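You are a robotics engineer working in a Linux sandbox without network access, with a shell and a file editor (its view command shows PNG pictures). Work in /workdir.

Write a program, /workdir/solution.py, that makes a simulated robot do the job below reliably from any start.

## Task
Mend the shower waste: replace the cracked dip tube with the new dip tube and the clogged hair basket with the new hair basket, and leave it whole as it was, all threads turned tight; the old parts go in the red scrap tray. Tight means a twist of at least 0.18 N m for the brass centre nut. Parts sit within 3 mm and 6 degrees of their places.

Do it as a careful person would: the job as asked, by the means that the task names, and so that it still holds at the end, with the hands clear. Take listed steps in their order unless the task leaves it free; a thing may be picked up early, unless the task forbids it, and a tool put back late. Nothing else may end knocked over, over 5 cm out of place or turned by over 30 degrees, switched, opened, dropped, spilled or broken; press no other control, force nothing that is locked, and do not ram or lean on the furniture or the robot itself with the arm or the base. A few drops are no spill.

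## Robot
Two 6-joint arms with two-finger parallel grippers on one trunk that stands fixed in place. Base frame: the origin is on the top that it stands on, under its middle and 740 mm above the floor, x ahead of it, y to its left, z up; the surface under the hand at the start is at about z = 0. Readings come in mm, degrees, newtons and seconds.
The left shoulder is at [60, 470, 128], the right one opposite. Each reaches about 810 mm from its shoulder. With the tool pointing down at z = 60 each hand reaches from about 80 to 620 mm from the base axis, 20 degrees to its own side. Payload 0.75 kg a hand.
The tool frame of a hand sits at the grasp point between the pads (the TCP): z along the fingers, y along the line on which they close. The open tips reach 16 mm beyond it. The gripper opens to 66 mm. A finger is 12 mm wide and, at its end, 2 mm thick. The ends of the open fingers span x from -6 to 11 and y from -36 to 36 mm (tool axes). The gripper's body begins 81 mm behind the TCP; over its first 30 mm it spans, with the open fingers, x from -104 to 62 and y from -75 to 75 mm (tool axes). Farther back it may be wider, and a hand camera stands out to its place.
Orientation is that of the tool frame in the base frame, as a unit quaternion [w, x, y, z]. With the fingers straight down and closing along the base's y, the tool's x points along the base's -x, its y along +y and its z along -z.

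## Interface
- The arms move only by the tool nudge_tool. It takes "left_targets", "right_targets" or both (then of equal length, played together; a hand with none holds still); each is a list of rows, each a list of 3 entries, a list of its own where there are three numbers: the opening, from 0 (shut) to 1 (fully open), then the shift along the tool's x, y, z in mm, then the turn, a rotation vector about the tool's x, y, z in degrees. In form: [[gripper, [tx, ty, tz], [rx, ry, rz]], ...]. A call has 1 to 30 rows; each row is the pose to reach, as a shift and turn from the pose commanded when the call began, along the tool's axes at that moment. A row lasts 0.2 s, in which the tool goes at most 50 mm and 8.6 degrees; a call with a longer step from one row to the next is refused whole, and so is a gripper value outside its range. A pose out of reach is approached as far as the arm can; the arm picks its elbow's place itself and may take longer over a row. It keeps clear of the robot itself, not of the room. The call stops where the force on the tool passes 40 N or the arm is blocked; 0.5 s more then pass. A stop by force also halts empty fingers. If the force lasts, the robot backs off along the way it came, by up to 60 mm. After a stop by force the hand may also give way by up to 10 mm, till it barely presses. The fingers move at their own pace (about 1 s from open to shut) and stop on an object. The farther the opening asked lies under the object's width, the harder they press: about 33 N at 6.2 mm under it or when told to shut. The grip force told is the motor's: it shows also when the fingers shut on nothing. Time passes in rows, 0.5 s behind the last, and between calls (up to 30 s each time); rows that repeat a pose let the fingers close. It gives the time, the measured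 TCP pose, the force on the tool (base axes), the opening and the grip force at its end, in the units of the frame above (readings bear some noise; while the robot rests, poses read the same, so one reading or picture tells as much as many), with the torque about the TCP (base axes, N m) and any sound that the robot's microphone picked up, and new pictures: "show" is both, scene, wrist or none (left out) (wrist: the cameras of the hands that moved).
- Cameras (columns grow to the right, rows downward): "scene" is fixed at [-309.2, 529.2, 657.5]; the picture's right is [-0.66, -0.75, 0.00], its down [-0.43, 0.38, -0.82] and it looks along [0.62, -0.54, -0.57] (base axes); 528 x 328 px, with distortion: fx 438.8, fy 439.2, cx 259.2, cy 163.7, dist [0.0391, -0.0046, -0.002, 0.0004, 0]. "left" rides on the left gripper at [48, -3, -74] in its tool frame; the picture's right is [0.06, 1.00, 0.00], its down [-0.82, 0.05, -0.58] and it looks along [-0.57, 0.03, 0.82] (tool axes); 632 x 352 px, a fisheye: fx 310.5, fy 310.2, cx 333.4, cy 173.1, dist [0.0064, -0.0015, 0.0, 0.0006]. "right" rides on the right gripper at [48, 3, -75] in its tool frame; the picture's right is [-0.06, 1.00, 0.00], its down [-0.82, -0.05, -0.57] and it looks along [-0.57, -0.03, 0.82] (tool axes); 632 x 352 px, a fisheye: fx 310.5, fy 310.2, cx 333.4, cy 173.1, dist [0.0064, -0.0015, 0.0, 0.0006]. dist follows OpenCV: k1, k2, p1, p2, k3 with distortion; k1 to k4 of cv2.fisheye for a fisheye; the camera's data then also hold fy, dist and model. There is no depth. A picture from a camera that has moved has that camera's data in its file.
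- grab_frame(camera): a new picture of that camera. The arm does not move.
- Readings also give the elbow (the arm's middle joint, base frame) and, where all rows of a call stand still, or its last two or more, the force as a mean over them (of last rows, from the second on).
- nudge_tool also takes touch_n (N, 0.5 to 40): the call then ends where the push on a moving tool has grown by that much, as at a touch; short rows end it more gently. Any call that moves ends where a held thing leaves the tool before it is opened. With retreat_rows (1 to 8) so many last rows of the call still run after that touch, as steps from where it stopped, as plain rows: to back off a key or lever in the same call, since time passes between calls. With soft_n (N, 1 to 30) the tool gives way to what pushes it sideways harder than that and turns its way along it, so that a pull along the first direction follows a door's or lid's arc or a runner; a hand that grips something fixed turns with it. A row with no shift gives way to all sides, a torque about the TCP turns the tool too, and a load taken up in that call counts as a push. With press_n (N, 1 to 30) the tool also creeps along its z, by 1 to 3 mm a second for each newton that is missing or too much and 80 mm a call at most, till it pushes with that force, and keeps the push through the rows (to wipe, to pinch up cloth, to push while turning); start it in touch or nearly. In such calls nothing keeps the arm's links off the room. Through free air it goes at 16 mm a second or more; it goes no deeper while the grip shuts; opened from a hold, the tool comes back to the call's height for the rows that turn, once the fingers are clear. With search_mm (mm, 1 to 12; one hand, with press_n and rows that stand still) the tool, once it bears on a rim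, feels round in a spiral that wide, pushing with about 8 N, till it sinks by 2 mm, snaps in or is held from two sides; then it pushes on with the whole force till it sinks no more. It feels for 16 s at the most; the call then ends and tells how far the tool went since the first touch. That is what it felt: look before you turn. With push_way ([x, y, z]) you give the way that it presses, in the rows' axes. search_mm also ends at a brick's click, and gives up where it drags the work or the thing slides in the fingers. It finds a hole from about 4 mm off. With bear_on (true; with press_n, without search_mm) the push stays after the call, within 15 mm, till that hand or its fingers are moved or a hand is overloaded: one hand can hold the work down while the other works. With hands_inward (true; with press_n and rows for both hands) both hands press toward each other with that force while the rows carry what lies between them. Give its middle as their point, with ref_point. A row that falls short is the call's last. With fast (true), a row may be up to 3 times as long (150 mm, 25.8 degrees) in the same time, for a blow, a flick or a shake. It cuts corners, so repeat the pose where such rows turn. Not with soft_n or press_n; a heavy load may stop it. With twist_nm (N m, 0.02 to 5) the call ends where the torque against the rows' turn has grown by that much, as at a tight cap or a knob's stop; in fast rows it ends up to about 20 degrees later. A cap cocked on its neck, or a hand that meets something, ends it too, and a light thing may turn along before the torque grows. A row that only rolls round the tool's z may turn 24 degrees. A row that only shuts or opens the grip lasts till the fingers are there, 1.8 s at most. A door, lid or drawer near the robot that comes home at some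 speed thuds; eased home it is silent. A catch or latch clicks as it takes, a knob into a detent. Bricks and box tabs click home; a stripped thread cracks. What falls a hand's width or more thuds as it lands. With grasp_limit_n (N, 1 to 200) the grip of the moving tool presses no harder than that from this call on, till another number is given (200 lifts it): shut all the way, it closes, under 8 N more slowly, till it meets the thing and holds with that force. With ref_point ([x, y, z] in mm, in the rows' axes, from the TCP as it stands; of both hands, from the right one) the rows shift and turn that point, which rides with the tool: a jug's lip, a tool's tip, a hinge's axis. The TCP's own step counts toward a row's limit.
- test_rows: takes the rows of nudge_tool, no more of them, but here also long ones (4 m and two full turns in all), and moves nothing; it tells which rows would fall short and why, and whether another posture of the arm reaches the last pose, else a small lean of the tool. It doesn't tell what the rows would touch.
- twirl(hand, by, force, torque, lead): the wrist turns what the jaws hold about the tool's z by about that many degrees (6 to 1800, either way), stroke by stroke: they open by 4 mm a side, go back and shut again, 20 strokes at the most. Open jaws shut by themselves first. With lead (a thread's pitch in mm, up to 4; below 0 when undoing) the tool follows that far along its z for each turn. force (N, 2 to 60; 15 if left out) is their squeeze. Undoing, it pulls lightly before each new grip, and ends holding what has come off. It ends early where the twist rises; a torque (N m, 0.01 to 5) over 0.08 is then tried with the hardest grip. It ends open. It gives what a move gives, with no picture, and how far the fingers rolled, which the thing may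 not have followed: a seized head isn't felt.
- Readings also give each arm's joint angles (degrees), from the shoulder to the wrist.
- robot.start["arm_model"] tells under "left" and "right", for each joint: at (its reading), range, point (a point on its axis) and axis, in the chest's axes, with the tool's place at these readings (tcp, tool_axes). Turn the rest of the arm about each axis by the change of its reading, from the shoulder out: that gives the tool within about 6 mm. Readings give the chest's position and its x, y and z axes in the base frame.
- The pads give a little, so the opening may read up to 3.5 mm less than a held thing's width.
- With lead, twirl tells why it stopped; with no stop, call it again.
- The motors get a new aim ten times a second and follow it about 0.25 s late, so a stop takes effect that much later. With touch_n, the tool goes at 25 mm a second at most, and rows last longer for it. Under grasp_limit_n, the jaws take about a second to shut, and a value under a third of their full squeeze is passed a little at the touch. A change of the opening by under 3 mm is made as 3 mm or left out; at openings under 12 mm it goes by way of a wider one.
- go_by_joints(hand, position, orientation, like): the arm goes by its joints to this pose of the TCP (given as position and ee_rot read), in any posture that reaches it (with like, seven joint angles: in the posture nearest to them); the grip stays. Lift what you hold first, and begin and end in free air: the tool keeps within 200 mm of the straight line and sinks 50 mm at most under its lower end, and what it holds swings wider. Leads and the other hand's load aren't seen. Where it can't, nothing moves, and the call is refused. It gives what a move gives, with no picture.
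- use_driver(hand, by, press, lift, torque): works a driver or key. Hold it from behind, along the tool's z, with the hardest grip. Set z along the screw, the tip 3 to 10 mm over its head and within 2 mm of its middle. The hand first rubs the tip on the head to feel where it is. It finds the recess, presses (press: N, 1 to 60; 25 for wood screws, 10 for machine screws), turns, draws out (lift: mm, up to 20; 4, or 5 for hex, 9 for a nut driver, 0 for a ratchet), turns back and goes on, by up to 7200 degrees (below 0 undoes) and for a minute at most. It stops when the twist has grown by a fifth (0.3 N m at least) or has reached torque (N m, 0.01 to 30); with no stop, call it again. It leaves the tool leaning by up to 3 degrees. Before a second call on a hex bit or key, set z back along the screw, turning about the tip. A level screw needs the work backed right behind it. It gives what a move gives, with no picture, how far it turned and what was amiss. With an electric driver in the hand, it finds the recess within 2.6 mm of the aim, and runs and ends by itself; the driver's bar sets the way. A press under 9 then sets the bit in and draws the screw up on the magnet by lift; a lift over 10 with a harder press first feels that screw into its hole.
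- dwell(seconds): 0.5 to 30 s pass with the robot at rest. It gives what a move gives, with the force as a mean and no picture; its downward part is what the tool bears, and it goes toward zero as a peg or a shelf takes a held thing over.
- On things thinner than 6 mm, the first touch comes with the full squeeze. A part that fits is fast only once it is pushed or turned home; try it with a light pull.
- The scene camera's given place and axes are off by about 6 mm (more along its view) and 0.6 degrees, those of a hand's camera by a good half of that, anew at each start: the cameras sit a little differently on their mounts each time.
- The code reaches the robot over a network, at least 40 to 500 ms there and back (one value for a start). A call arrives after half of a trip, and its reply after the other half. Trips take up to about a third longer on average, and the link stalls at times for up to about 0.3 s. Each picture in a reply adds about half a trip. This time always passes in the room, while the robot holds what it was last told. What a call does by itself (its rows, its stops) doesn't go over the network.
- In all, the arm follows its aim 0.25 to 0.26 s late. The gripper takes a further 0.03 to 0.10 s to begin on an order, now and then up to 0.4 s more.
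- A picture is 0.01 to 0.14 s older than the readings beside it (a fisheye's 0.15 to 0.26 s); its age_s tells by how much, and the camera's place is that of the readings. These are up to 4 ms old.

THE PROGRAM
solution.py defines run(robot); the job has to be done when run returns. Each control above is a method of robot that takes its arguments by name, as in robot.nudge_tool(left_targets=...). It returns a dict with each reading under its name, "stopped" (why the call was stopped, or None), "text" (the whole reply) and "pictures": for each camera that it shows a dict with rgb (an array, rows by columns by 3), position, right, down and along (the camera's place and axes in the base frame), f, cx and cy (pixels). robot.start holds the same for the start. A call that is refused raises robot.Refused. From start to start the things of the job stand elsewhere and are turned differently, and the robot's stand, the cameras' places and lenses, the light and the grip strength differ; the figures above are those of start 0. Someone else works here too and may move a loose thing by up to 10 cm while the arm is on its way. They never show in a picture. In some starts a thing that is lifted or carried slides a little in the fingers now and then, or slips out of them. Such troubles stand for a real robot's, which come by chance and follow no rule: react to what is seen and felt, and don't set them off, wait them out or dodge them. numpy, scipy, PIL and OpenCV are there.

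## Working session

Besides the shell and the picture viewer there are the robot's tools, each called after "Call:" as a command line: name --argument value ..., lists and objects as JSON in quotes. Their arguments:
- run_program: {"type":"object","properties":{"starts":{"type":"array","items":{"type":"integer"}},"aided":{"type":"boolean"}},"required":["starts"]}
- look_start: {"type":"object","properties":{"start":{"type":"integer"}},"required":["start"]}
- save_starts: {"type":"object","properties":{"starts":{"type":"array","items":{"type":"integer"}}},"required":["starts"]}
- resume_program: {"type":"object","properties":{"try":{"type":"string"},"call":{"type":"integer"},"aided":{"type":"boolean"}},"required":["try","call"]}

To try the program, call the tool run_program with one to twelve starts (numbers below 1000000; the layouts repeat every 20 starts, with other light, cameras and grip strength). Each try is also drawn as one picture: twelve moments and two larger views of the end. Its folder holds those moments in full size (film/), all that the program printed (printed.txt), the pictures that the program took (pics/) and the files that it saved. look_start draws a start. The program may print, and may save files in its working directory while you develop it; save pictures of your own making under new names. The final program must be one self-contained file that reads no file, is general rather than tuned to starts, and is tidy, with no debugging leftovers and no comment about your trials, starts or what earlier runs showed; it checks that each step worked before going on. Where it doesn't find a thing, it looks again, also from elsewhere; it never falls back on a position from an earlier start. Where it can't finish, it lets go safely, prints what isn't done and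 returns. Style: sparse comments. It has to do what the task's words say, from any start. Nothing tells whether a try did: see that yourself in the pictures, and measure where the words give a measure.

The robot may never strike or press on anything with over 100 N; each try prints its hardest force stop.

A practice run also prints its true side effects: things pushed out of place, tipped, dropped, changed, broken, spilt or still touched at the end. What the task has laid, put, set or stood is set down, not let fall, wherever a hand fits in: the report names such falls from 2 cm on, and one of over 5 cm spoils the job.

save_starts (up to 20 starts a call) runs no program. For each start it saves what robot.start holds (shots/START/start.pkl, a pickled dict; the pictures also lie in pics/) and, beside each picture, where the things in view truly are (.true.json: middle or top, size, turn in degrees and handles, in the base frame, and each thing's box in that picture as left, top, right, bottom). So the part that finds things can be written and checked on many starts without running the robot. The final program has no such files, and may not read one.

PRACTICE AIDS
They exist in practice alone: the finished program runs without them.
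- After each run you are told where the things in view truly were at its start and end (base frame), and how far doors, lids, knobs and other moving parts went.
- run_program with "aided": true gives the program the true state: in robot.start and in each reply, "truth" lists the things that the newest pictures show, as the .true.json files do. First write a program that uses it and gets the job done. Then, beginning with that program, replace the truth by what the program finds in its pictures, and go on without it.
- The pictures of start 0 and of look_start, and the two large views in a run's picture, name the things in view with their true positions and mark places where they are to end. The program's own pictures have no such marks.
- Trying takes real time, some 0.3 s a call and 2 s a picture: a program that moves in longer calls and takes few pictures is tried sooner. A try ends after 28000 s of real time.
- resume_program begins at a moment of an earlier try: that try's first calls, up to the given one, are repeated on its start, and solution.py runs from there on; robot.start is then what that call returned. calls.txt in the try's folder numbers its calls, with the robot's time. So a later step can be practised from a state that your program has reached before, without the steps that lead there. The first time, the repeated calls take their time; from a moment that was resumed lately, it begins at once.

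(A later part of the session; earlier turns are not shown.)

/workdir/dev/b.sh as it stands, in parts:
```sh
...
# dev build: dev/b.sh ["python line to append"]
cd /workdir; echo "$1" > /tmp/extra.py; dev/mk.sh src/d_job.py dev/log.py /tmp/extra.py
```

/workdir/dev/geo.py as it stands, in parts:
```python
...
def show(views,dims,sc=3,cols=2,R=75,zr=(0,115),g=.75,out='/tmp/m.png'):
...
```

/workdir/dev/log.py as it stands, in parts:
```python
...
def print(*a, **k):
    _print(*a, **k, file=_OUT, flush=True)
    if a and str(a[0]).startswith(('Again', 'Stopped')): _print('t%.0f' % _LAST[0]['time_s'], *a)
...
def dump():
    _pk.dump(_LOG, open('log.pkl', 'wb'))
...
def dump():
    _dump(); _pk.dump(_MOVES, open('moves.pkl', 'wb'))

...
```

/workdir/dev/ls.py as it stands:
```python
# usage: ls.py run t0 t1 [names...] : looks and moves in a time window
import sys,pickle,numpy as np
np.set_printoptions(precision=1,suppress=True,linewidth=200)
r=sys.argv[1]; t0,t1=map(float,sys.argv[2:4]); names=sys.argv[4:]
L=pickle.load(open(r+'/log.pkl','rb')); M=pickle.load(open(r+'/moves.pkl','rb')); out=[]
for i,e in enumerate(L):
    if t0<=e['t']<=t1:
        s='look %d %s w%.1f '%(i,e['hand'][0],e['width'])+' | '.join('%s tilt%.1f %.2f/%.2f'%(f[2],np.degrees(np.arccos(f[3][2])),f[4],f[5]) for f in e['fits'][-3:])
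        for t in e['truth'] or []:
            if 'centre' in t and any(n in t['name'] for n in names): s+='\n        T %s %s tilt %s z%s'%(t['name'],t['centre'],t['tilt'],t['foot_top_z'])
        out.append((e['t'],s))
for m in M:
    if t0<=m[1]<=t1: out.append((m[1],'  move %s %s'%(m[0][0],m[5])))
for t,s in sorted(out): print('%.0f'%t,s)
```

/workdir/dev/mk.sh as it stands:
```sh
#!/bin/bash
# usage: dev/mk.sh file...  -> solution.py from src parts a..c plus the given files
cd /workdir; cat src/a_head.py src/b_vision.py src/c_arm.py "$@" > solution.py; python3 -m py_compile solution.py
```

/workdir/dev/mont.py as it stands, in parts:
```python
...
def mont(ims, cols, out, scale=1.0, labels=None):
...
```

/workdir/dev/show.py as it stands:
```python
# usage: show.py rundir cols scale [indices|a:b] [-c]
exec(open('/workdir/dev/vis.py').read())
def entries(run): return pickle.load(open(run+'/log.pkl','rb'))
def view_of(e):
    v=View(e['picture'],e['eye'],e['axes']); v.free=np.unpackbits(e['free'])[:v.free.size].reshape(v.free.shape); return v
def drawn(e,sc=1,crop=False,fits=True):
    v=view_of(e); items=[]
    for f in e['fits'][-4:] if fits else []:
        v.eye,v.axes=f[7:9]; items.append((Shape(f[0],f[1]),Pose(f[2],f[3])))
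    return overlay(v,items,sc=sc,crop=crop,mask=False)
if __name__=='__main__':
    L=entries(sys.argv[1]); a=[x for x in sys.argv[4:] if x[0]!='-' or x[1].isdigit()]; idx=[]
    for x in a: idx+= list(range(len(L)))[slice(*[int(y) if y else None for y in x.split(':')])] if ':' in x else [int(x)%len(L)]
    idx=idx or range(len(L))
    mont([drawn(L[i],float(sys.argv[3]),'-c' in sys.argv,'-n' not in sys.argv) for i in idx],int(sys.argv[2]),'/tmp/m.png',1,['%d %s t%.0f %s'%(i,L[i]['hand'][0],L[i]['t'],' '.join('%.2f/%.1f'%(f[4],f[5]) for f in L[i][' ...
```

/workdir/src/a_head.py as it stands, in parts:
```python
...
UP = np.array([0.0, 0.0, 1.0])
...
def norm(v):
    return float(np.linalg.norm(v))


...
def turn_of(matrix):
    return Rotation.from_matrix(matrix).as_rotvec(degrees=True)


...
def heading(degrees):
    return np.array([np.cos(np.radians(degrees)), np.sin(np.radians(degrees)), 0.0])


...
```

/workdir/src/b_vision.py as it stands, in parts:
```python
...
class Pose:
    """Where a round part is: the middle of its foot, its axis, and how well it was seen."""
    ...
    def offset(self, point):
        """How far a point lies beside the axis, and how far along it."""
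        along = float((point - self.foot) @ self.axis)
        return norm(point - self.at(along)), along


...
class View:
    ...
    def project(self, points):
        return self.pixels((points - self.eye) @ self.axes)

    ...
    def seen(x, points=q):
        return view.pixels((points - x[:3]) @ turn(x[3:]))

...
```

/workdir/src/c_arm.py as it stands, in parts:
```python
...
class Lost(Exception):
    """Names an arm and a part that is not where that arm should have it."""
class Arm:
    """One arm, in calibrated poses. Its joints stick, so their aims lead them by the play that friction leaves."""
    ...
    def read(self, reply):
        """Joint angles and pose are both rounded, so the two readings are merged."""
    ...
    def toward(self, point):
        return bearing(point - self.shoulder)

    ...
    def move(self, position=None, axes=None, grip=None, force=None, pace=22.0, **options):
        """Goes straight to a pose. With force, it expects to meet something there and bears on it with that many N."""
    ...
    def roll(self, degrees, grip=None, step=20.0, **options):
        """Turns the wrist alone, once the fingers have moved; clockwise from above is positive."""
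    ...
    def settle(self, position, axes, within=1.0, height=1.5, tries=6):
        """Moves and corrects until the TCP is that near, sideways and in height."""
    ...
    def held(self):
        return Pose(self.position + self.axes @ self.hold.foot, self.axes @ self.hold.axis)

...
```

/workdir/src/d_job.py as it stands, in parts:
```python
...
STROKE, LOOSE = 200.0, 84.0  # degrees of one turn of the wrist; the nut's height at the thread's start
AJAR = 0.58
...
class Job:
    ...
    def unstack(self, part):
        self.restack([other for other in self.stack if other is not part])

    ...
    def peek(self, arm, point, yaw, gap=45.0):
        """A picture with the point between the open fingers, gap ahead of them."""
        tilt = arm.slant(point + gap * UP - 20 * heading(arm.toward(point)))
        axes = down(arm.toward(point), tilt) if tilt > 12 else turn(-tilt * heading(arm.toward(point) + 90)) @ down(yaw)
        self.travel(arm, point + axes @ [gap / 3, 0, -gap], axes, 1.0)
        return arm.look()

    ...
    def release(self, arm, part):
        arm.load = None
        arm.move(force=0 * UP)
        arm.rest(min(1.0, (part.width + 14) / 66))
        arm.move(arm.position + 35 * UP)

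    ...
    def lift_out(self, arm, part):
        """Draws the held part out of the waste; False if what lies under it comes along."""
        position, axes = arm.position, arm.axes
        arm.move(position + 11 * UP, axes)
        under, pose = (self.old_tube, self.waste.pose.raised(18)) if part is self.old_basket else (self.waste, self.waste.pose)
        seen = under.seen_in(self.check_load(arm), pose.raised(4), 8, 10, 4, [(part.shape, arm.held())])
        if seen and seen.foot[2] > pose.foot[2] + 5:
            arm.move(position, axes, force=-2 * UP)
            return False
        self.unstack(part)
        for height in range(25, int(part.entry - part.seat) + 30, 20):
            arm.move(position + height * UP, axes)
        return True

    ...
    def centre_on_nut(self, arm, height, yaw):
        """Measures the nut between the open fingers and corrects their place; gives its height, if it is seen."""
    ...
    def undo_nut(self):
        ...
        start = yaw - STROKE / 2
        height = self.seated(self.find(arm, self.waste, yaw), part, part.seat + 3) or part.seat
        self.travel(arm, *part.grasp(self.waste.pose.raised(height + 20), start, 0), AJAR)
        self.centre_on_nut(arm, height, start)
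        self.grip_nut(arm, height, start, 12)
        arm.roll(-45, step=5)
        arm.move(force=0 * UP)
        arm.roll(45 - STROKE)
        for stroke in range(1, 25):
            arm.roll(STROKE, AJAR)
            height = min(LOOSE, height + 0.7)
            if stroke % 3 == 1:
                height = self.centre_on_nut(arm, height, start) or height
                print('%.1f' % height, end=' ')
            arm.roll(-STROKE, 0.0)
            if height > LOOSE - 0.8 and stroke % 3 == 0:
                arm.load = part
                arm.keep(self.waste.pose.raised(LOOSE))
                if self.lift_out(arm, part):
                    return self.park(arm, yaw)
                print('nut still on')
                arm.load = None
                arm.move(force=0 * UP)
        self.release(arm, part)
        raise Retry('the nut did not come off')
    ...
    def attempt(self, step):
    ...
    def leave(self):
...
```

```bash
cd /workdir; for s in 14 17; do echo == $s; cut -c1-210 runs/038_start$s/dev.txt | grep -v "^     T" | head -40; done; for s in 12 15 18; do echo == $s; grep -B3 -A3 "locate" runs/038_start$s/dev.txt | grep -v "^     T"| cut -c1-210; done; grep -h "^stand" runs/038_start*/dev.txt | awk '{printf "%s; ", $0}' | sed 's/stand//g; s/  */ /g' | cut -c1-2500
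```

```text
== 14
[s1.pkl call 38]
38 t91 open_cover 
42 t101 hold_down right
ledge 58.2 75.3
ledge 59.5 75.2
56 t123 take left cover
pull 6 [ 0.1 -0.1  0. ] [-0.1 -0.1 -0.2]
  ! 65 134.6 left heard: pop
pull 10 [ 2.4 -2.9 16.3] [-0.1 -0.1 -0.2]
69 t145 park left
spot [ 68. 200.   0.] 116.0
[s2.pkl call 79]
79 t162 undo_nut 
77.5 79.6 81.7 83.9 137 t286 park left
spot [128. 116.   0.] 45.51522713148067
  ! 138 287.7 left stopped in row 5 (left hand): the held thing left the tool; the commanded pose is now the measured one
139 t288 locate left nut
144 t299 search left nut
Stopped, as the nut was not found. Not done: undo the nut, scrap the clogged basket, scrap the cracked tube, fit the new tube, fit the new basket, tighten the nut, put on the cover.
152 t313 leave 
== 17
[s1.pkl call 38]
38 t102 open_cover 
42 t113 hold_down right
ledge 59.2 75.4
53 t135 take left cover
pull 6 [-0.  -0.1 -0.2] [ 0.3 -0.1  0. ]
  ! 62 148.9 left heard: pop
pull 10 [ 0.6 -2.7 11.7] [ 0.3 -0.1  0.1]
66 t161 park left
spot [ 68. 200.   0.] 92.0
[s2.pkl call 75]
75 t178 undo_nut 
77.4 79.6 81.8 119 t285 park left
spot [116. 108.   0.] 46.204022549593034
spot [144.  72.   0.] 49.537994384765625
  ! 128 304.5 left stopped in row 2 (left hand): the force on the tool passed its limit at 46 N (the readings are from after the stop); the commanded pose is now the measured one
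spot [-12. 256.   0.] 39.23376074777056
  ! 133 314.1 left stopped in row 5 (left hand): the force on the tool passed its limit at 49 N (the readings are from after the stop); the commanded pose is now the measured one
spot [-16. 156.   0.] 36.0
  ! 139 323.6 left stopped in row 2 (left hand): the force on the tool changed by as much as was asked; the commanded pose now lies on the row's line, as far along as the tool got
spot [192.  68.   0.] 43.93799591064453
  ! 146 336.3 left stopped in row 2 (left hand): the force on the tool changed by as much as was asked; the commanded pose now lies on the row's line, as far along as the tool got
Stopped, as there is no room for the nut. Not done: undo the nut, scrap the clogged basket, scrap the cracked tube, fit the new tube, fit the new basket, tighten the nut, put on the cover.
148 t339 leave 
148 t339 park left
spot [116. 108.   0.] 46.204022549593034
  ! 150 342.4 left stopped in row 5 (left hand): the arm was blocked (hand on something outside); the commanded pose is now the measured one
spot [144.  72.   0.] 49.537994384765625
  ! 155 349.4 left stopped in row 2 (left hand): the force on the tool passed its limit at 49 N (the readings are from after the stop); the commanded pose is now the measured one
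spot [-12. 256.   0.] 39.23376074777056
  ! 160 358.9 left stopped in row 5 (left hand): the force on the tool passed its limit at 60 N (the readings are from after the stop); the commanded pose is now the measured one
spot [-16. 156.   0.] 36.0
  ! 166 368.3 left stopped in row 2 (left hand): the force on the tool changed by as much as was asked; the commanded pose now lies on the row's line, as far along as the tool got
spot [192.  68.   0.] 43.93799591064453
  ! 173 381.0 left stopped in row 2 (left hand): the force on the tool changed by as much as was asked; the commanded pose now lies on the row's line, as far along as the tool got
== 12
stand [121.  150.4  -0.1] 0.14 yaw 0
265 t484 take left nut
  ! 274 497.1 left stopped in row 3 (left hand): the held thing left the tool; the commanded pose is now the measured one
275 t498 locate left nut
278 t502 search left nut
Again: the nut got away.
[s7.pkl call 281]
== 15
207 t424 take left new tube
217 t439 insert left new tube
  ! 219 443.9 left heard: thud | stopped in row 8 (left hand): the held thing left the tool; the commanded pose is now the measured one
220 t445 locate left new tube
223 t449 search left new tube
Again: the new tube got away.
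[s5.pkl call 225]
== 18
225 t455 take left new basket
233 t468 insert left new basket
  ! 243 483.2 left stopped in row 3 (left hand): the held thing left the tool; the commanded pose is now the measured one
244 t484 locate left new basket
Again: the new basket got away.
[s6.pkl call 249]
249 t491 fit_spare new basket
--
stand [ 87.9 184.2  -0. ] 0.28 yaw 0
282 t537 take left nut
  ! 291 550.1 left stopped in row 1 (left hand): the held thing left the tool; the commanded pose is now the measured one
292 t551 locate left nut
295 t555 search left nut
Again: the nut got away.
[s7.pkl call 298]
 [325.2 221.7 -0. ] 0.45 yaw 0; [198.3 220.5 -0.1] 0.19 yaw 0; [ 191.1 -166.5 -0. ] 0.26 yaw 0; [ 125.5 -244.5 -0. ] 0.17 yaw 0; [353.5 208.4 -0. ] 0.21 yaw 0; [334.4 143.1 -0.6] 0.57 yaw 45; [ 84.2 -184.1 0.1] 0.17 yaw 0; [ 28.7 -201.4 -0.1] 0.18 yaw 0; [270. 216.9 -0. ] 0.33 yaw 0; [153.8 229.8 -0.2] 0.19 yaw 0; [121. 150.4 -0.1] 0.14 yaw 0; [118.4 144.9 -0.1] 0.15 yaw 0; [ 39. 256.8 0. ] 0.17 yaw 0; [365.7 240. -0. ] 0.23 yaw 0; [247.3 221.8 0. ] 0.16 yaw 0; [212.4 188.1 0. ] 0.22 yaw 0; [ 76.9 185.3 -0.1] 0.14 yaw 0; [313.1 233.5 0. ] 0.19 yaw 0; [305.6 237.9 -0.2] 0.4 yaw 0; [216.8 293.8 -0. ] 0.15 yaw 0; [152.4 189. 0. ] 0.21 yaw 0; [ 25.8 200.9 -0. ] 0.17 yaw 0; [369.5 225.8 -0.1] 0.27 yaw 0; [280.2 261.2 -0. ] 0.2 yaw 0; [193.4 161.4 0. ] 0.2 yaw 0; [ 44.3 191.4 0.1] 0.2 yaw 0; [341.2 250.1 -0.1] 0.55 yaw 0; [341. 249.5 -0.6] 0.62 yaw 0; [249. 25.4 0.2] 0.45 yaw 0; [ 87.9 184.2 -0. ] 0.28 yaw 0; [214.4 61.5 0. ] 0.18 yaw 0; [112.6 268.6 0. ] 0.2 yaw 0; [372.4 260.9 0. ] 0.19 yaw 0; [247.9 247.6 0.2] 0.18 yaw 0; [ 82.2 181.9 0. ] 0.24 yaw 0; [ 46.5 187.3 -0.2] 0.18 yaw 0; [323. 213.9 -0.4] 0.26 yaw 0; [183.8 208.9 -0. ] 0.14 yaw 0; [ 157.9 -183.3 0. ] 0.21 yaw 0; [ 98. -263. -0.]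 0.15 yaw 0; [303.5 175.6 -0.1] 0.64 yaw 0; [303.8 175.5 -0. ] 0.64 yaw -30; [ 83.6 -206.3 0. ] 0.23 yaw 0; [ 28. -206.2 -0.1] 0.17 yaw 0; 
```

```bash
cd /workdir && echo 14; python3 dev/ls.py runs/038_start14 278 300 nut; echo 12; python3 dev/ls.py runs/038_start12 484 510 nut; echo 15;  python3 dev/ls.py runs/038_start15 432 455 "new dip"; echo 18;  python3 dev/ls.py runs/038_start18 466 492 "new hair"; python3 dev/ls.py runs/038_start18 542 563 nut; echo 17;  python3 dev/ls.py runs/038_start17 262 300 nut body
```

```text
14
283   move l [360.3   8.8 117.9]
284 look 32 l w25.5 [360.1   8.4  94.6] tilt0.6 0.70/0.66 | [360.8   9.3  -0.4] tilt0.4 0.84/0.43
        T brass centre nut [356.0, 8.0, 101.0] tilt 0 z[94.0, 108.0]
286   move l [360.9   9.3 129.3]
288   move l [296.5  39.2 131.4]
290   move l [296.5  39.1 131.6]
292   move l [297.2  39.  163.7]
298   move l [352.5  22.1 132.4]
299 look 33 l w65.9 [358.8  10.5  71.8] tilt4.7 0.43/1.00 | [354.1  19.   88. ] tilt0.4 0.62/1.00 | [354.   19.1  88.1] tilt0.2 0.62/1.00
        T brass centre nut [323.0, 12.0, 68.0] tilt 90 z[49.0, 87.0]
12
484 look 57 l w66.0 [125.5  80.   -0.6] tilt0.0 0.73/1.00 | [121.  150.4  -0.1] tilt0.0 0.14/0.74
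        T brass centre nut [125.0, 78.0, 7.0] tilt 0 z[0.0, 14.0]
486   move l [125.4  79.6  42.5]
488   move l [125.5  80.6  37.8]
489   move l [124.6  79.7  19.4]
491   move l [124.5  80.2  17.3]
492   move l [124.   80.   18.2]
493   move l [124.   79.8  18.5]
494 look 58 l w48.0 [125.5  80.2  -0.2] tilt0.2 0.68/1.00
        T brass centre nut [125.0, 78.0, 7.0] tilt 0 z[0.0, 14.0]
497   move l [126.4  79.6  38. ]
499   move l [126.4  79.6  37.9]
502   move l [125.4  80.8  71.7]
504   move l [125.4  80.8 136.9]
507   move l [119.1 135.8 233.3]
508 look 59 l w66.0 [125.2  79.8  -0.4] tilt0.1 0.67/1.00
        T brass centre nut [126.0, 77.0, 7.0] tilt 0 z[0.0, 14.0]
15
432   move l [309.  235.4  60.7]
434   move l [306.9 237.   59.3]
434 look 46 l w65.8 [305.6 238.1   4.3] tilt0.2 0.54/0.86
        T new dip tube [307.0, 240.0, 30.0] tilt 0 z[6.0, 54.0]
438   move l [306.6 237.   79.7]
439   move l [306.7 237.4 110.5]
441   move l [306.4 237.4 160.1]
444   move l [249.1 186.8 167.8]
446   move l [249.2 186.8 167.8]
449   move l [249.4 187.3 200.9]
453   move l [215.2 234.2 232.9]
454 look 47 l w66.1 [265.6 194.4   4.3] tilt1.8 0.77/1.00
        T new dip tube [268.0, 194.0, 29.0] tilt 2 z[3.0, 55.0]
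18
468   move l [260.8 295.5  92.1]
469   move l [259.9 295.6 145.9]
473   move l [242.   40.2 146.2]
474 look 53 l w46.3 [241.3  41.8 107.1] tilt0.4 0.74/0.88 | [240.9  42.7  -0.2] tilt0.1 0.80/0.36
        T new hair basket [242.0, 42.0, 121.0] tilt 1 z[106.0, 137.0]
475   move l [241.1  39.8 140.9]
476 look 54 l w46.3 [240.2  42.  101.3] tilt0.3 0.74/0.88 | [240.9  42.7  -0.2] tilt0.0 0.81/0.38
        T new hair basket [241.0, 42.0, 116.0] tilt 0 z[101.0, 131.0]
478   move l [240.5  40.5 133.5]
479   move l [240.8  40.9 130.8]
480   move l [241.6  40.3 131.4]
481 look 55 l w46.3 [240.9  42.2  92.2] tilt0.3 0.76/0.88 | [241.   42.4  -0.1] tilt0.0 0.83/0.43
        T new hair basket [242.0, 43.0, 107.0] tilt 1 z[91.0, 122.0]
483   move l [240.5  40.9 118.6]
485   move l [240.3  40.8 118.6]
488   move l [240.6  40.9 150.8]
490   move l [235.6  56.6 133.5]
491 look 56 l w65.5 [241.   42.6  -0.4] tilt0.1 0.87/0.57 | [241.2  42.5  45.1] tilt0.1 0.89/1.00
        T new hair basket [242.0, 43.0, 60.0] tilt 0 z[45.0, 75.0]
543   move l [152.2 140.6  19.3]
544   move l [152.  140.7  17.8]
545   move l [152.6 141.2  18.1]
546 look 64 l w48.0 [151.7 140.5   0.1] tilt0.1 0.70/1.00
        T brass centre nut [150.0, 140.0, 7.0] tilt 0 z[0.0, 14.0]
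549   move l [152.6 141.7  38.4]
550   move l [152.9 141.7  38.6]
552   move l [152.9 141.7  38.6]
555   move l [152.2 141.6  72.4]
557   move l [151.7 141.4 138.6]
561   move l [138.2 197.5 233.1]
562 look 65 l w66.0 [152.1 141.3   0.2] tilt0.1 0.68/1.00
        T brass centre nut [151.0, 139.0, 7.0] tilt 0 z[0.0, 14.0]
17
262 look 29 l w38.4 [264.3   1.2   0.3] tilt0.1 0.80/0.45 | [263.9   0.9  82.1] tilt1.1 0.72/1.00
        T shower waste body [263.0, -1.0, 45.0] tilt 0 z[0.0, 89.0]
        T brass centre nut [253.0, 3.0, 88.0] tilt 0 z[81.0, 95.0]
264   move l [263.7   1.2 101. ]
282   move l [263.4   2.7 105.1]
283 look 30 l w25.2 [263.4   4.3  86.8] tilt0.6 0.61/0.63 | [262.9   5.2   3.4] tilt0.7 0.81/0.42
        T shower waste body [262.0, 3.0, 48.0] tilt 1 z[1.0, 94.0]
        T brass centre nut [253.0, 6.0, 93.0] tilt 1 z[86.0, 101.0]
285   move l [264.3   0.8 118.4]
291   move l [120.  105.1 101.7]
293   move l [112.7 106.8 103.6]
295   move l [112.1 105.  102.5]
296   move l [111.8 109.3 110.1]
298   move l [141.3  72.5 121.4]
300   move l [143.1  64.3 100.9]
```

```bash
cd /workdir && python3 - <<'E'
def sub(f,a,b,n=1):
    s=open(f).read(); assert s.count(a)>=1,(f,a); open(f,'w').write(s.replace(a,b,n))
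sub('src/d_job.py','''        arm.move(position + 11 * UP, axes)
        under, pose''','''        arm.settle(position + 12 * UP, axes, 3, 2.5, 3)
        under, pose''')
sub('src/d_job.py','''        if seen and seen.foot[2] > pose.foot[2] + 5:
''','''        print('lift', arm.position - position, seen and seen.foot - pose.foot)
        if arm.position[2] < position[2] + 7 or seen and seen.foot[2] > pose.foot[2] + 5:
''')
sub('src/d_job.py','''        for stroke in range(1, 25):
            arm.roll(STROKE, AJAR)
            height = min(LOOSE, height + 0.7)
            if stroke % 3 == 1:
                height = self.centre_on_nut(arm, height, start) or height
                print('%.1f' % height, end=' ')
            arm.roll(-STROKE, 0.0)
            if height > LOOSE - 0.8 and stroke % 3 == 0:
''','''        for _ in range(9):
            arm.roll(STROKE, AJAR)
            height = min(LOOSE, height + 2)
            height = self.centre_on_nut(arm, height, start) or height
            print('%.1f' % height, end=' ')
            arm.roll(-STROKE, 0.0)
            for _ in range(2):
                arm.roll(STROKE, AJAR)
                arm.roll(-STROKE, 0.0)
            if height > LOOSE - 1.2:
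''')
E
cat > dev/slip.py <<'E'

# forced slips
import random as _rnd
_SLIP = dict(n={}, due=None, rng=None, per=1, p=1.0, mean=5.0)
_take = Job.take
def _taken(self, arm, part, *a, **k):
    r = _take(self, arm, part, *a, **k)
    arm_slip(arm, part)
    return r
def arm_slip(arm, part):
    if _SLIP['rng'] is None: _SLIP['rng'] = _rnd.Random(int(abs(arm.position[0]) * 1000))
    n = _SLIP['n'].get(part.name, 0)
    _SLIP['due'] = None
    if n < _SLIP['per'] and _SLIP['rng'].random() < _SLIP['p']:
        _SLIP.update(due=min(14, _SLIP['rng'].expovariate(1 / _SLIP['mean'])), z=arm.position[2] + (30 if part.name == 'cover' else 15), t=None)
Job.take = _taken
_lift_out = Job.lift_out
def _lifted(self, arm, part):
    if part is self.nut: arm_slip(arm, part)
    return _lift_out(self, arm, part)
Job.lift_out = _lifted
_send2 = Arm.send
def _slipping(self, aims, **k):
    S = _SLIP
    if self.load and S['due'] is not None:
        if S['t'] is None and self.position[2] > S['z']: S['t'] = self.reply['time_s']
        if S['t'] is not None:
            row = int((S['t'] + S['due'] - self.reply['time_s']) / 0.2)
            if row < len(aims) - 1 and self.load not in _JOB[0].stack:
                row = max(row, 0); S['due'] = None
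                S['n'][self.load.name] = S['n'].get(self.load.name, 0) + 1
                aims = aims[:row + 4]
                p, a = aims[0]
                rows = [[0.0 if i < row else min(1, (self.load.width + 12) / 66), ((q - p) @ a).tolist(), turn_of(a.T @ b).tolist()] for i, (q, b) in enumerate(aims[1:])]
                self.read(self.robot.nudge_tool(**{self.name + '_targets': (rows + rows[-1:] * 2)[:30]}))
                print('  SLIP', self.load.name, self.held().foot)
                self.move.__func__(self, self.position + 25 * UP) if False else None
                self.reply['stopped'] = 'slip'; self.forced = True
                return self.reply
    return _send2(self, aims, **k)
Arm.send = _slipping
_move = Arm.move
def _moved(self, *a, **k):
    load = self.load
    self.forced = False
    r = _move(self, *a, **k)
    if self.forced and self.load:
        self.load = None; load.pose = self.held()
        raise Lost(self, load)
    return r
Arm.move = _moved
_rest = Arm.rest
def _rested(self, *a, **k):
    if getattr(self, 'forced', False) and self.load: self.grip = min(1, (self.load.width + 12) / 66)
    return _rest(self, *a, **k)
Arm.rest = _rested
_JOB = [None]
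_init = Job.__init__
def _inited(self, robot):
    _init(self, robot); _JOB[0] = self
Job.__init__ = _inited
TRUE = {'cover': 'chrome waste cover', 'nut': 'brass centre nut', 'clogged basket': 'clogged hair basket', 'cracked tube': 'cracked dip tube', 'new tube': 'new dip tube', 'new basket': 'new hair basket'}
def true_of(arm, part):
    return next((t for t in arm.reply.get('truth', []) if 'centre' in t and t['name'] == TRUE[part.name]), None)
E
cat > dev/drops.py <<'E'

class Skip(Exception): pass
_SLIP['per'] = 2
def _locate(self, arm, part):
    self.unstack(part); self.release(arm, part)
    at = part.pose.foot
    way = arm.toward(at); t = None
    for shift in (0 * UP, 80 * heading(way + 180), 90 * heading(way + 90), 90 * heading(way - 90)):
        point = np.r_[at[:2], 62] + shift
        point[0] = max(point[0], 150 - abs(point[1]) / 1.2)
        self.peek(arm, point, way, 170)
        t = true_of(arm, part)
        if t: break
    w = self.waste.pose
    print('LANDED', part.name, 'from', at, t and (t['centre'], 'tilt', t['tilt'], t['foot_top_z'], 'r %.0f' % w.offset(np.array(t['centre']))[0]), 'look', len(_LOG) - 1)
    if t is None: raise Skip
    c = np.array(t['centre'])
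    if t['tilt'] < 6:
        part.pose = Pose(np.r_[c[:2], t['foot_top_z'][0]]); return
    for yaw, gap in ((0, 100), (0, 60), (70, 60), (-70, 60)):
        self.peek(arm, np.r_[c[:2], max(c[2] + 15, 60 if w.offset(c)[0] < 130 else 0)], way + yaw, gap)
    raise Skip
Job.locate = _locate
def run(robot):
    job = Job(robot)
    steps = job.steps()
    for k in (0, 1, 2, 3, 4, 5, 6):
        try: job.attempt(steps[k][1])
        except (Skip, Trouble) as e:
            print('skip', k, repr(e))
            bad = [p for p in (job.cover, job.nut, job.old_basket, job.old_tube, job.new_tube) if p not in job.stack]
    job.leave()
E
dev/mk.sh src/d_job.py dev/log.py dev/slip.py dev/drops.py
```

```text
(no output)
```

Call:
run_program --starts '[20,21,23,24,25,27,29,30]' --aided true

```text
start 20: the program ran to its end; ended at 1387 s after 884 calls; force stops 108, the hardest at 60 N; side effects: none; picture: runs/039_start20/film.png
truly, at the start (base frame, mm): shower waste body middle [285.0, -32.0, 45.0], turned -95.0 degrees; new dip tube middle [269.0, 302.0, 28.0], turned -171.0 degrees; new hair basket middle [263.0, 166.0, 19.0], turned -88.0 degrees; chrome waste cover middle [275.0, -31.0, 90.0], turned -95.0 degrees; red scrap tray top [252.0, -283.0, 4.0], turned -108.0 degrees; shower waste leaflet middle [533.0, -52.0, 133.0], turned -90.0 degrees; waste spares tray middle [275.0, 235.0, 19.0], turned -90.0 degrees; red scrap tray middle [252.0, -283.0, 14.0], turned -108.0 degrees
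truly, at the end (base frame, mm): shower waste body middle [96.0, 122.0, 45.0], turned -124.0 degrees; new dip tube middle [59.0, 269.0, 33.0], turned -143.0 degrees; brass centre nut middle [118.0, -116.0, 7.0], turned -128.0 degrees; chrome waste cover middle [58.0, -200.0, 23.0], turned -96.0 degrees; cracked dip tube middle [89.0, 129.0, 42.0], turned -124.0 degrees; clogged hair basket middle [74.0, 97.0, 82.0], turned -166.0 degrees; red scrap tray top [247.0, -304.0, 4.0], turned -109.0 degrees; red scrap tray middle [247.0, -304.0, 14.0], turned -109.0 degrees; waste spares tray middle [271.0, 268.0, 19.0], turned -100.0 degrees; thread tape reel middle [412.0, 557.0, 23.0], turned -90.0 degrees; thread tape reel middle [410.0, 560.0, 8.0], turned -90.0 degrees; tap grease tub middle [430.0, -560.0, 20.0], turned -110.0 degrees
t162 Again: the cover got away.
t202 Again: the cover got away.
t411 Again: the clogged basket got away.
t474 Again: the cracked tube could not be gripped.
t489 Again: the cracked tube could not be gripped.
t503 Again: the cracked tube could not be gripped.
t517 Again: the cracked tube could not be gripped.
t534 Again: the cracked tube could not be gripped.
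t547 Again: the cracked tube could not be gripped.
t579 Again: the new tube got away.
t607 Again: the new tube got away.
t917 Again: the new tube did not go in.
t1275 Again: the new basket got away.
t1306 Again: the new basket got away.

start 21: the program ran to its end; ended at 732 s after 399 calls; force stops 0; side effects: sw tube old was dropped, not set down; picture: runs/039_start21/film.png
truly, at the start (base frame, mm): shower waste body middle [204.0, -27.0, 45.0], turned -76.0 degrees; new dip tube middle [316.0, 295.0, 28.0], turned 53.0 degrees; new hair basket middle [199.0, 262.0, 19.0], turned -167.0 degrees; chrome waste cover middle [194.0, -29.0, 90.0], turned -76.0 degrees; cracked dip tube middle [194.0, -29.0, 42.0], turned -76.0 degrees; red scrap tray top [285.0, -242.0, 4.0], turned -91.0 degrees; red scrap tray middle [285.0, -242.0, 14.0], turned -91.0 degrees; shower waste leaflet middle [527.0, -18.0, 133.0], turned -88.0 degrees; waste spares tray middle [275.0, 235.0, 19.0], turned -90.0 degrees
truly, at the end (base frame, mm): shower waste body middle [201.0, -31.0, 45.0], turned -73.0 degrees; new dip tube middle [192.0, -34.0, 42.0], turned 23.0 degrees; new hair basket middle [196.0, -3.0, 79.0], turned -168.0 degrees; brass centre nut middle [128.0, -117.0, 14.0], turned -28.0 degrees; chrome waste cover middle [61.0, -204.0, 23.0], turned -76.0 degrees; cracked dip tube middle [309.0, -207.0, 28.0], turned -108.0 degrees; clogged hair basket middle [227.0, -246.0, 19.0], turned -92.0 degrees; red scrap tray top [285.0, -242.0, 4.0], turned -91.0 degrees; waste spares tray middle [275.0, 235.0, 19.0], turned -90.0 degrees; red scrap tray middle [285.0, -242.0, 14.0], turned -91.0 degrees; tap grease tub middle [430.0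, -560.0, 20.0], turned -110.0 degrees
t166 Again: the cover got away.
t201 Again: the cover got away.
t423 Again: the clogged basket got away.
t463 Again: the clogged basket got away.
t493 Again: the cracked tube got away.
t524 Again: the cracked tube got away.
t556 Again: the new tube got away.
t587 Again: the new tube got away.
t672 Again: the new basket got away.

start 23: the program ran to its end; ended at 672 s after 386 calls; force stops 0; side effects: sw tube old was dropped, not set down; sw basket old was dropped, not set down; picture: runs/039_start23/film.png
truly, at the start (base frame, mm): shower waste body middle [335.0, 52.0, 45.0], turned -131.0 degrees; new dip tube middle [387.0, 342.0, 29.0], turned 110.0 degrees; new hair basket middle [250.0, 266.0, 21.0], turned -90.0 degrees; chrome waste cover middle [327.0, 59.0, 90.0], turned -131.0 degrees; red scrap tray top [283.0, -230.0, 4.0], turned -113.0 degrees; waste spares tray middle [320.0, 306.0, 19.0], turned -90.0 degrees; red scrap tray middle [283.0, -230.0, 14.0], turned -113.0 degrees; shower waste leaflet middle [576.0, 117.0, 133.0], turned -91.0 degrees
truly, at the end (base frame, mm): shower waste body middle [337.0, 49.0, 45.0], turned -129.0 degrees; new dip tube middle [259.0, 205.0, 46.0], turned 176.0 degrees; new hair basket middle [329.0, 55.0, 21.0], turned -104.0 degrees; brass centre nut middle [151.0, 143.0, 7.0], turned -154.0 degrees; chrome waste cover middle [67.0, 201.0, 23.0], turned -130.0 degrees; cracked dip tube middle [445.0, -292.0, 24.0], turned -68.0 degrees; clogged hair basket middle [259.0, -232.0, 19.0], turned -144.0 degrees; red scrap tray top [282.0, -230.0, 4.0], turned -113.0 degrees; red scrap tray middle [282.0, -230.0, 14.0], turned -113.0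 degrees; waste spares tray middle [320.0, 306.0, 19.0], turned -90.0 degrees; tap grease tub middle [480.0, -510.0, 20.0], turned -110.0 degrees
t302 Again: the nut got away.
t331 Again: the nut got away.
t358 Again: the nut got away.
t427 Again: the clogged basket got away.
t606 Again: the new basket got away.
t619 Again: the new basket could not be gripped.
t631 Again: the new basket could not be gripped.
t643 Again: the new basket could not be gripped.
t654 Again: the new basket could not be gripped.
t666 Again: the new basket could not be gripped.

start 24: the program ran to its end; ended at 877 s after 448 calls; force stops 0; side effects: sw scrap was pushed out of place; picture: runs/039_start24/film.png
truly, at the start (base frame, mm): shower waste body middle [349.0, -59.0, 45.0], turned -76.0 degrees; new dip tube middle [347.0, 194.0, 30.0], turned -93.0 degrees; new hair basket middle [257.0, 219.0, 20.0], turned 9.0 degrees; chrome waste cover middle [339.0, -62.0, 90.0], turned -76.0 degrees; cracked dip tube middle [339.0, -62.0, 42.0], turned -76.0 degrees; red scrap tray top [275.0, -305.0, 4.0], turned -76.0 degrees; waste spares tray middle [303.0, 216.0, 19.0], turned -93.0 degrees; red scrap tray middle [275.0, -305.0, 14.0], turned -76.0 degrees; shower waste leaflet middle [579.0, -43.0, 133.0], turned -88.0 degrees
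truly, at the end (base frame, mm): shower waste body middle [346.0, -63.0, 45.0], turned -73.0 degrees; new dip tube middle [336.0, -66.0, 42.0], turned -109.0 degrees; new hair basket middle [337.0, -67.0, 60.0], turned -1.0 degrees; brass centre nut middle [220.0, -482.0, 7.0], turned -77.0 degrees; chrome waste cover middle [72.0, -199.0, 23.0], turned -74.0 degrees; cracked dip tube middle [362.0, -220.0, 28.0], turned -91.0 degrees; clogged hair basket middle [334.0, -294.0, 19.0], turned 77.0 degrees; red scrap tray top [309.0, -261.0, 4.0], turned -65.0 degrees; red scrap tray middle [309.0, -261.0, 14.0], turned -65.0 degrees; waste spares tray middle [302.0, 217.0, 19.0], turned -93.0 degrees; thread tape reel middle [462.0, 507.0, 23.0], turned -90.0 degrees
t176 Again: the cover got away.
t219 Again: the cover got away.
t459 Again: the clogged basket got away.
t479 Again: the clogged basket could not be gripped.
t518 Again: the clogged basket got away.
t552 Again: the cracked tube got away.
t586 Again: the cracked tube got away.
t677 Again: the new tube got away.
t708 Again: the new tube got away.
t794 Again: the new basket got away.
t823 Again: the new basket got away.

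start 25: the program ran to its end; ended at 1119 s after 796 calls; force stops 138, the hardest at 60 N; side effects: sw basket old was dropped, not set down; picture: runs/039_start25/film.png
truly, at the start (base frame, mm): shower waste body middle [158.0, -14.0, 45.0], turned -94.0 degrees; new dip tube middle [266.0, 227.0, 30.0], turned -90.0 degrees; new hair basket middle [151.0, 206.0, 21.0], turned -90.0 degrees; chrome waste cover middle [148.0, -13.0, 90.0], turned -94.0 degrees; cracked dip tube middle [148.0, -13.0, 42.0], turned -94.0 degrees; red scrap tray top [183.0, -254.0, 4.0], turned -99.0 degrees; shower waste leaflet middle [483.0, 43.0, 133.0], turned -90.0 degrees; waste spares tray middle [221.0, 247.0, 19.0], turned -90.0 degrees; red scrap tray middle [183.0, -254.0, 14.0], turned -99.0 degrees; thread tape reel middle [362.0, 557.0, 23.0], turned -90.0 degrees
truly, at the end (base frame, mm): 
t156 Again: the cover got away.
t184 Again: the cover got away.
t479 Again: the new tube got away.
t511 Again: the new tube got away.
t799 Again: the new tube did not go in.
t1057 Again: the new tube did not go in.

start 27: the program ran to its end; ended at 720 s after 414 calls; force stops 0; side effects: sw basket old was dropped, not set down; picture: runs/039_start27/film.png
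truly, at the start (base frame, mm): shower waste body middle [275.0, -14.0, 45.0], turned -49.0 degrees; new dip tube middle [317.0, 214.0, 30.0], turned -91.0 degrees; new hair basket middle [200.0, 250.0, 19.0], turned -39.0 degrees; chrome waste cover middle [268.0, -20.0, 90.0], turned -49.0 degrees; red scrap tray top [252.0, -265.0, 4.0], turned -92.0 degrees; waste spares tray middle [272.0, 235.0, 19.0], turned -91.0 degrees; shower waste leaflet middle [522.0, -66.0, 133.0], turned -89.0 degrees; red scrap tray middle [252.0, -265.0, 14.0], turned -92.0 degrees
truly, at the end (base frame, mm): shower waste body middle [268.0, -62.0, 45.0], turned -30.0 degrees; new dip tube middle [235.0, -77.0, 80.0], turned -72.0 degrees; new hair basket middle [69.0, 200.0, 15.0], turned 23.0 degrees; brass centre nut middle [116.0, -119.0, 7.0], turned -93.0 degrees; chrome waste cover middle [55.0, -204.0, 23.0], turned -62.0 degrees; cracked dip tube middle [302.0, -249.0, 28.0], turned -73.0 degrees; clogged hair basket middle [239.0, -321.0, 19.0], turned -44.0 degrees; red scrap tray top [252.0, -265.0, 4.0], turned -92.0 degrees; red scrap tray middle [252.0, -265.0, 14.0], turned -92.0 degrees; waste spares tray middle [272.0, 236.0, 19.0], turned -91.0 degrees; thread tape reel middle [412.0, 557.0, 23.0], turned -90.0 degrees; tap grease tub middle [430.0, -560.0, 20.0], turned -110.0 degrees
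t154 Again: the cover got away.
t186 Again: the cover got away.
t386 Again: the clogged basket got away.
t430 Again: the cracked tube got away.
t457 Again: the new tube got away.
t536 Again: the new basket got away.
t567 Again: the new basket got away.
t581 Again: the new basket could not be gripped.
t627 Again: the new basket did not go in.
t668 Again: the new basket got away.
t713 Again: the new basket did not go in.

start 29: the program ran to its end; ended at 876 s after 428 calls; force stops 0; side effects: sw tube old was dropped, not set down; sw basket old was dropped, not set down; picture: runs/039_start29/film.png
truly, at the start (base frame, mm): shower waste body middle [304.0, -12.0, 45.0], turned -91.0 degrees; new dip tube middle [371.0, 251.0, 28.0], turned 75.0 degrees; new hair basket middle [255.0, 145.0, 21.0], turned -90.0 degrees; chrome waste cover middle [294.0, -12.0, 90.0], turned -91.0 degrees; red scrap tray top [307.0, -261.0, 4.0], turned -76.0 degrees; waste spares tray middle [325.0, 185.0, 19.0], turned -90.0 degrees; red scrap tray middle [307.0, -261.0, 14.0], turned -76.0 degrees; shower waste leaflet middle [575.0, -72.0, 133.0], turned -90.0 degrees; thread tape reel middle [462.0, 507.0, 23.0], turned -90.0 degrees; thread tape reel middle [460.0, 510.0, 8.0], turned -90.0 degrees
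truly, at the end (base frame, mm): shower waste body middle [305.0, -11.0, 45.0], turned -91.0 degrees; new dip tube middle [295.0, -11.0, 42.0], turned 36.0 degrees; new hair basket middle [295.0, -11.0, 60.0], turned -98.0 degrees; brass centre nut middle [133.0, -119.0, 7.0], turned -142.0 degrees; chrome waste cover middle [-28.0, -192.0, 23.0], turned -94.0 degrees; cracked dip tube middle [370.0, -252.0, 28.0], turned 144.0 degrees; clogged hair basket middle [277.0, -287.0, 19.0], turned -108.0 degrees; red scrap tray top [307.0, -260.0, 4.0], turned -75.0 degrees; red scrap tray middle [307.0, -260.0, 14.0], turned -75.0 degrees; waste spares tray middle [325.0, 186.0, 19.0], turned -90.0 degrees
t181 Again: the cover got away.
t222 Again: the cover got away.
t411 Again: the nut got away.
t450 Again: the nut got away.
t525 Again: the clogged basket got away.
t564 Again: the cracked tube got away.
t673 Again: the new tube got away.
t704 Again: the new tube got away.
t792 Again: the new basket got away.
t823 Again: the new basket got away.

start 30: the program ran to its end; ended at 643 s after 373 calls; force stops 0; side effects: sw tube old was dropped, not set down; picture: runs/039_start30/film.png
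truly, at the start (base frame, mm): shower waste body middle [222.0, -59.0, 45.0], turned -61.0 degrees; new dip tube middle [357.0, 194.0, 30.0], turned -86.0 degrees; new hair basket middle [255.0, 245.0, 19.0], turned -103.0 degrees; chrome waste cover middle [213.0, -64.0, 90.0], turned -61.0 degrees; red scrap tray top [323.0, -310.0, 4.0], turned -79.0 degrees; waste spares tray middle [311.0, 210.0, 19.0], turned -86.0 degrees; red scrap tray middle [323.0, -310.0, 14.0], turned -79.0 degrees; shower waste leaflet middle [578.0, -60.0, 133.0], turned -89.0 degrees
truly, at the end (base frame, mm): shower waste body middle [224.0, -57.0, 45.0], turned -61.0 degrees; new dip tube middle [351.0, 195.0, 52.0], turned -87.0 degrees; new hair basket middle [235.0, 111.0, 24.0], turned -104.0 degrees; brass centre nut middle [177.0, -178.0, 7.0], turned -96.0 degrees; chrome waste cover middle [76.0, -199.0, 23.0], turned -62.0 degrees; cracked dip tube middle [357.0, -158.0, 29.0], turned -163.0 degrees; clogged hair basket middle [246.0, -198.0, 22.0], turned -137.0 degrees; red scrap tray top [323.0, -312.0, 4.0], turned -79.0 degrees; red scrap tray middle [323.0, -312.0, 14.0], turned -79.0 degrees; waste spares tray middle [311.0, 210.0, 19.0], turned -86.0 degrees; thread tape reel middle [462.0, 507.0, 23.0], turned -90.0 degrees; thread tape reel middle [460.0, 510.0, 8.0], turned -90.0 degrees
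t149 Again: the cover got away.
t186 Again: the cover got away.
t366 Again: the clogged basket got away.
t393 Again: the clogged basket got away.
t531 Again: the new tube got away.
```

```bash
cd /workdir; for s in 20 21 23 24 25 27 29 30; do grep -h "^LANDED" runs/039_start$s/dev.txt | sed "s/^LANDED/$s/; s/'//g; s/\.0//g; s/  */ /g; s/, /,/g" | sed -E 's/\.[0-9]//g'; done | awk '{print}' | sort -k2,3 -s | cut -c1-120; grep -h "^lift" runs/039_start2[0134]/dev.txt | head -20
```

```text
20 clogged basket from [285 -31. 91] ([277,-30,60],tilt,0,[45,75],r 9) look 44
20 clogged basket from [ 269 -143 116] ([264,-59,79],tilt,25,[52,106],r 36) look 47
21 clogged basket from [ 220 -113 114] ([192,-34,60],tilt,0,[45,75],r 7) look 47
21 clogged basket from [ 241 -238 37] ([234,-242,19],tilt,0,[4,34],r 214) look 52
23 clogged basket from [ 269 -273 126] ([259,-232,19],tilt,0,[4,34],r 297) look 45
24 clogged basket from [ 231 -331 112] ([246,-383,19],tilt,0,[4,34],r 330) look 48
24 clogged basket from [ 336. -301 96] ([334,-294,19],tilt,0,[4,34],r 230) look 55
25 clogged basket from [ 154 -257 112] ([180,-272,27],tilt,77,[-1,54],r 256) look 45
27 clogged basket from [ 237. -331 124] ([239,-321,19],tilt,0,[4,34],r 307) look 42
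29 clogged basket from [ 272 -326. 126. ] ([277,-287,19],tilt,0,[4,34],r 275) look 51
30 clogged basket from [ 222 -148 115] ([215,-62,60],tilt,0,[45,75],r 11) look 43
30 clogged basket from [ 250 -272 119] ([240,-143,15],tilt,0,[0,30],r 90) look 46
30 clogged basket from [ 231. -141 49] ([260,-178,23],tilt,77,[-14,59],r 130) look 49
20 cover from [219 -83 110] ([275,-31,91],tilt,0,[68,113],r 9) look 24
20 cover from [ 68 -199 30] ([60,-198,23],tilt,0,[0,45],r 279) look 28
21 cover from [ 66 -200 34] ([56,-166,23],tilt,0,[0,45],r 201) look 24
21 cover from [ 68 -195 107] ([54,-168,23],tilt,0,[0,45],r 204) look 27
24 cover from [ 68 -200 70] ([116,-122,23],tilt,0,[0,45],r 226) look 23
24 cover from [ 68 -198 32] ([73,-197,23],tilt,0,[0,45],r 294) look 27
25 cover from [ 385 -407 13] ([369,-424,23],tilt,0,[0,45],r 466) look 24
25 cover from [ 385 -407 33] ([354,-439,23],tilt,0,[0,45],r 472) look 28
27 cover from [ 59 -200 109] ([46,-163,23],tilt,0,[0,45],r 268) look 23
27 cover from [ 58 -197. 107] ([27,-156,23],tilt,0,[0,45],r 281) look 26
29 cover from [ 69 -198 109] ([74,-195,23],tilt,0,[0,45],r 284) look 23
29 cover from [ 68 -199 33] ([60,-187,23],tilt,0,[0,45],r 290) look 27
30 cover from [ 145 -118 107] ([214,-64,91],tilt,0,[68,113],r 11) look 23
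30 cover from [ 67 -198 71] ([75,-202,23],tilt,0,[0,45],r 189) look 27
21 cracked tube from [ 245 -107 112] ([192,-34,42],tilt,0,[18,66],r 7) look 56
21 cracked tube from [ 329 -261 118] ([309,-207,28],tilt,0,[4,52],r 208) look 59
23 cracked tube from [ 376 -369 127] ([445,-292,24],tilt,180,[0,48],r 367) look 50
24 cracked tube from [332 -65 105] ([338,-65,42],tilt,0,[18,66],r 8) look 59
24 cracked tube from [ 320 -153 113] ([338,-65,42],tilt,0,[18,66],r 8) look 62
25 cracked tube from [186 -97 111] ([156,-44,92],tilt,20,[46,137],r 27) look 53
27 cracked tube from [ 313 -247 34] ([302,-249,28],tilt,0,[4,52],r 235) look 48
29 cracked tube from [293 -13 102. ] ([295,-11,42],tilt,0,[18,66],r 3) look 55
29 cracked tube from [ 373. -304 118] ([370,-252,28],tilt,180,[4,52],r 251) look 59
30 cracked tube from [ 287 -219 116] ([357,-158,29],tilt,166,[-7,66],r 181) look 57
20 new basket from [253 201 107] ([246,220,19],tilt,0,[4,34],r 370) look 133
20 new basket from [251 220 56. ] ([246,223,19],tilt,0,[4,34],r 373) look 136
21 new basket from [204 265 107] ([198,261,19],tilt,0,[4,34],r 292) look 74
21 new basket from [199 -30 104] ([196,-3,79],tilt,24,[52,105],r 28) look 77
23 new basket from [328 57 52] ([328,57,21],tilt,0,[6,36],r 1) look 68
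24 new basket from [253 219 97] ([257,218,20],tilt,3,[3,37],r 291) look 84
24 new basket from [251 221 55] ([257,221,20],tilt,3,[3,37],r 294) look 87
25 new basket from [157 120 104] None look 132
27 new basket from [197 254. 52] ([198,250,19],tilt,0,[4,34],r 276) look 62
27 new basket from [202 40 109] ([279,-6,89],tilt,4,[72,106],r 13) look 66
27 new basket from [ 68. 200. 59] ([68,206,15],tilt,0,[0,30],r 308) look 77
29 new basket from [254 142 97] ([254,145,21],tilt,0,[6,36],r 162) look 78
29 new basket from [253 143 105] ([254,147,21],tilt,0,[6,36],r 164) look 81
30 new basket from [219 41 105] ([235,111,24],tilt,19,[0,48],r 175) look 74
20 new tube from [274 303. 106] ([298,309,28],tilt,0,[4,52],r 340) look 66
20 new tube from [303 310 103] ([293,311,28],tilt,0,[4,52],r 341) look 69
21 new tube from [248. 223 112] ([301,279,29],tilt,2,[2,55],r 327) look 62
21 new tube from [305 282 105] ([301,279,29],tilt,2,[2,55],r 327) look 65
23 new tube from [257 166 120] ([267,208,36],tilt,10,[3,69],r 164) look 58
24 new tube from [342 196 55] ([347,195,30],tilt,0,[6,54],r 259) look 72
24 new tube from [340 198 107] ([347,195,30],tilt,0,[6,54],r 259) look 75
25 new tube from [269 229. 96] ([266,229,30],tilt,0,[6,54],r 274) look 60
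25 new tube from [120 145 117] ([122,160,28],tilt,0,[4,52],r 180) look 63
27 new tube from [314 220 104] ([317,215,30],tilt,0,[6,54],r 235) look 51
27 new tube from [263 4 110] ([253,2,92],tilt,21,[46,137],r 26) look 55
29 new tube from [372. 246 107] ([370,250,28],tilt,0,[4,52],r 274) look 66
29 new tube from [371 246 97. ] ([402,270,28],tilt,0,[4,52],r 303) look 69
30 new tube from [348 193 54] ([357,193,30],tilt,0,[6,54],r 296) look 64
30 new tube from [293 165 107] ([351,195,52],tilt,26,[4,100],r 295) look 67
21 nut from [142 -96 109] ([128,-117,14],tilt,90,[-3,30],r 112) look 39
23 nut from [151. 138. 109.] ([159,134,7],tilt,0,[0,14],r 187) look 32
23 nut from [161. 132 20] ([158,133,7],tilt,0,[0,14],r 187) look 35
23 nut from [159 131. 17] ([158,133,7],tilt,0,[0,14],r 187) look 38
24 nut from [289 -85 109. ] ([305,-81,69],tilt,119,[49,89],r 31) look 39
29 nut from [ 131 -120. 33] ([129,-105,7],tilt,0,[0,14],r 189) look 40
29 nut from [ 132 -120 32] ([132,-117,7],tilt,0,[0,14],r 192) look 44
lift [ 0.5 -0.4 11.9] [ 0.2  0.  -0.3]
lift [-0.   0.4 10.8] [ 0.2 -0.2 -0.5]
lift [-0.4 -0.4 11. ] [0.1 0.6 0. ]
lift [ 0.2 -0.2 12.6] [ 0.4  0.7 -0.5]
lift [ 0.2  0.5 11.6] [-0.1  0.3 -0. ]
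lift [-0.3 -0.5 11. ] [ 0.8  0.4 -1. ]
lift [-0.   0.8 10.7] [ 0.2  0.1 -0.2]
```

```bash
cd /workdir && cat > /tmp/tip.py <<'E'
exec(open('/workdir/dev/show.py').read().split("if __name__")[0])
CASES=[(20,47,'clogged hair basket'),(25,45,'clogged hair basket'),(30,49,'clogged hair basket'),(23,50,'cracked dip tube'),(25,53,'cracked dip tube'),(29,59,'cracked dip tube'),(30,57,'cracked dip tube'),(21,77,'new hair basket'),(30,74,'new hair basket'),(23,58,'new dip tube'),(27,55,'new dip tube'),(30,67,'new dip tube'),(21,39,'brass centre nut'),(24,39,'brass centre nut')]
ims=[];tags=[];D=[]
for s,i,n in CASES:
    L=entries('runs/039_start%d'%s)
    D.append((s,n,L[i:i+5]))
    e=L[i+2]; v=view_of(e); t=next(t for t in e['truth'] if t['name']==n and 'centre' in t)
    uv=v.project(np.array(t['centre'],float)); R=int(310*(t['size'][0]*.5+22)/norm(t['centre']-v.eye))
    im=cv2.copyMakeBorder(v.rgb,300,300,300,300,0)[int(uv[1])+300-R:int(uv[1])+300+R,int(uv[0])+300-R:int(uv[0])+300+R]
    ims.append(cv2.resize(im,(320,320),interpolation=cv2.INTER_CUBIC)[::-1,::-1]); tags.append('%d %s %s'%(s,n[:11],t['tilt']))
pickle.dump(D,open('dev/tipped.pkl','wb'))
mont(ims,5,'/tmp/m.png',1,tags)
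E
python3 /tmp/tip.py; python3 -c "
import pickle
m=pickle.load(open('/workdir/shots/0/start.pkl','rb'))['arm_model']['left']
print(m['range'],m['at'])"
```

```text
[[-175.0, 175.0], [-104.0, 70.0], [0.0, 0.0], [2.0, 178.0], [-175.0, 175.0], [-105.0, 126.0], [-175.0, 175.0]] [50.37, 7.37, 0.01, 79.25, -0.01, 94.38, 50.13]
```

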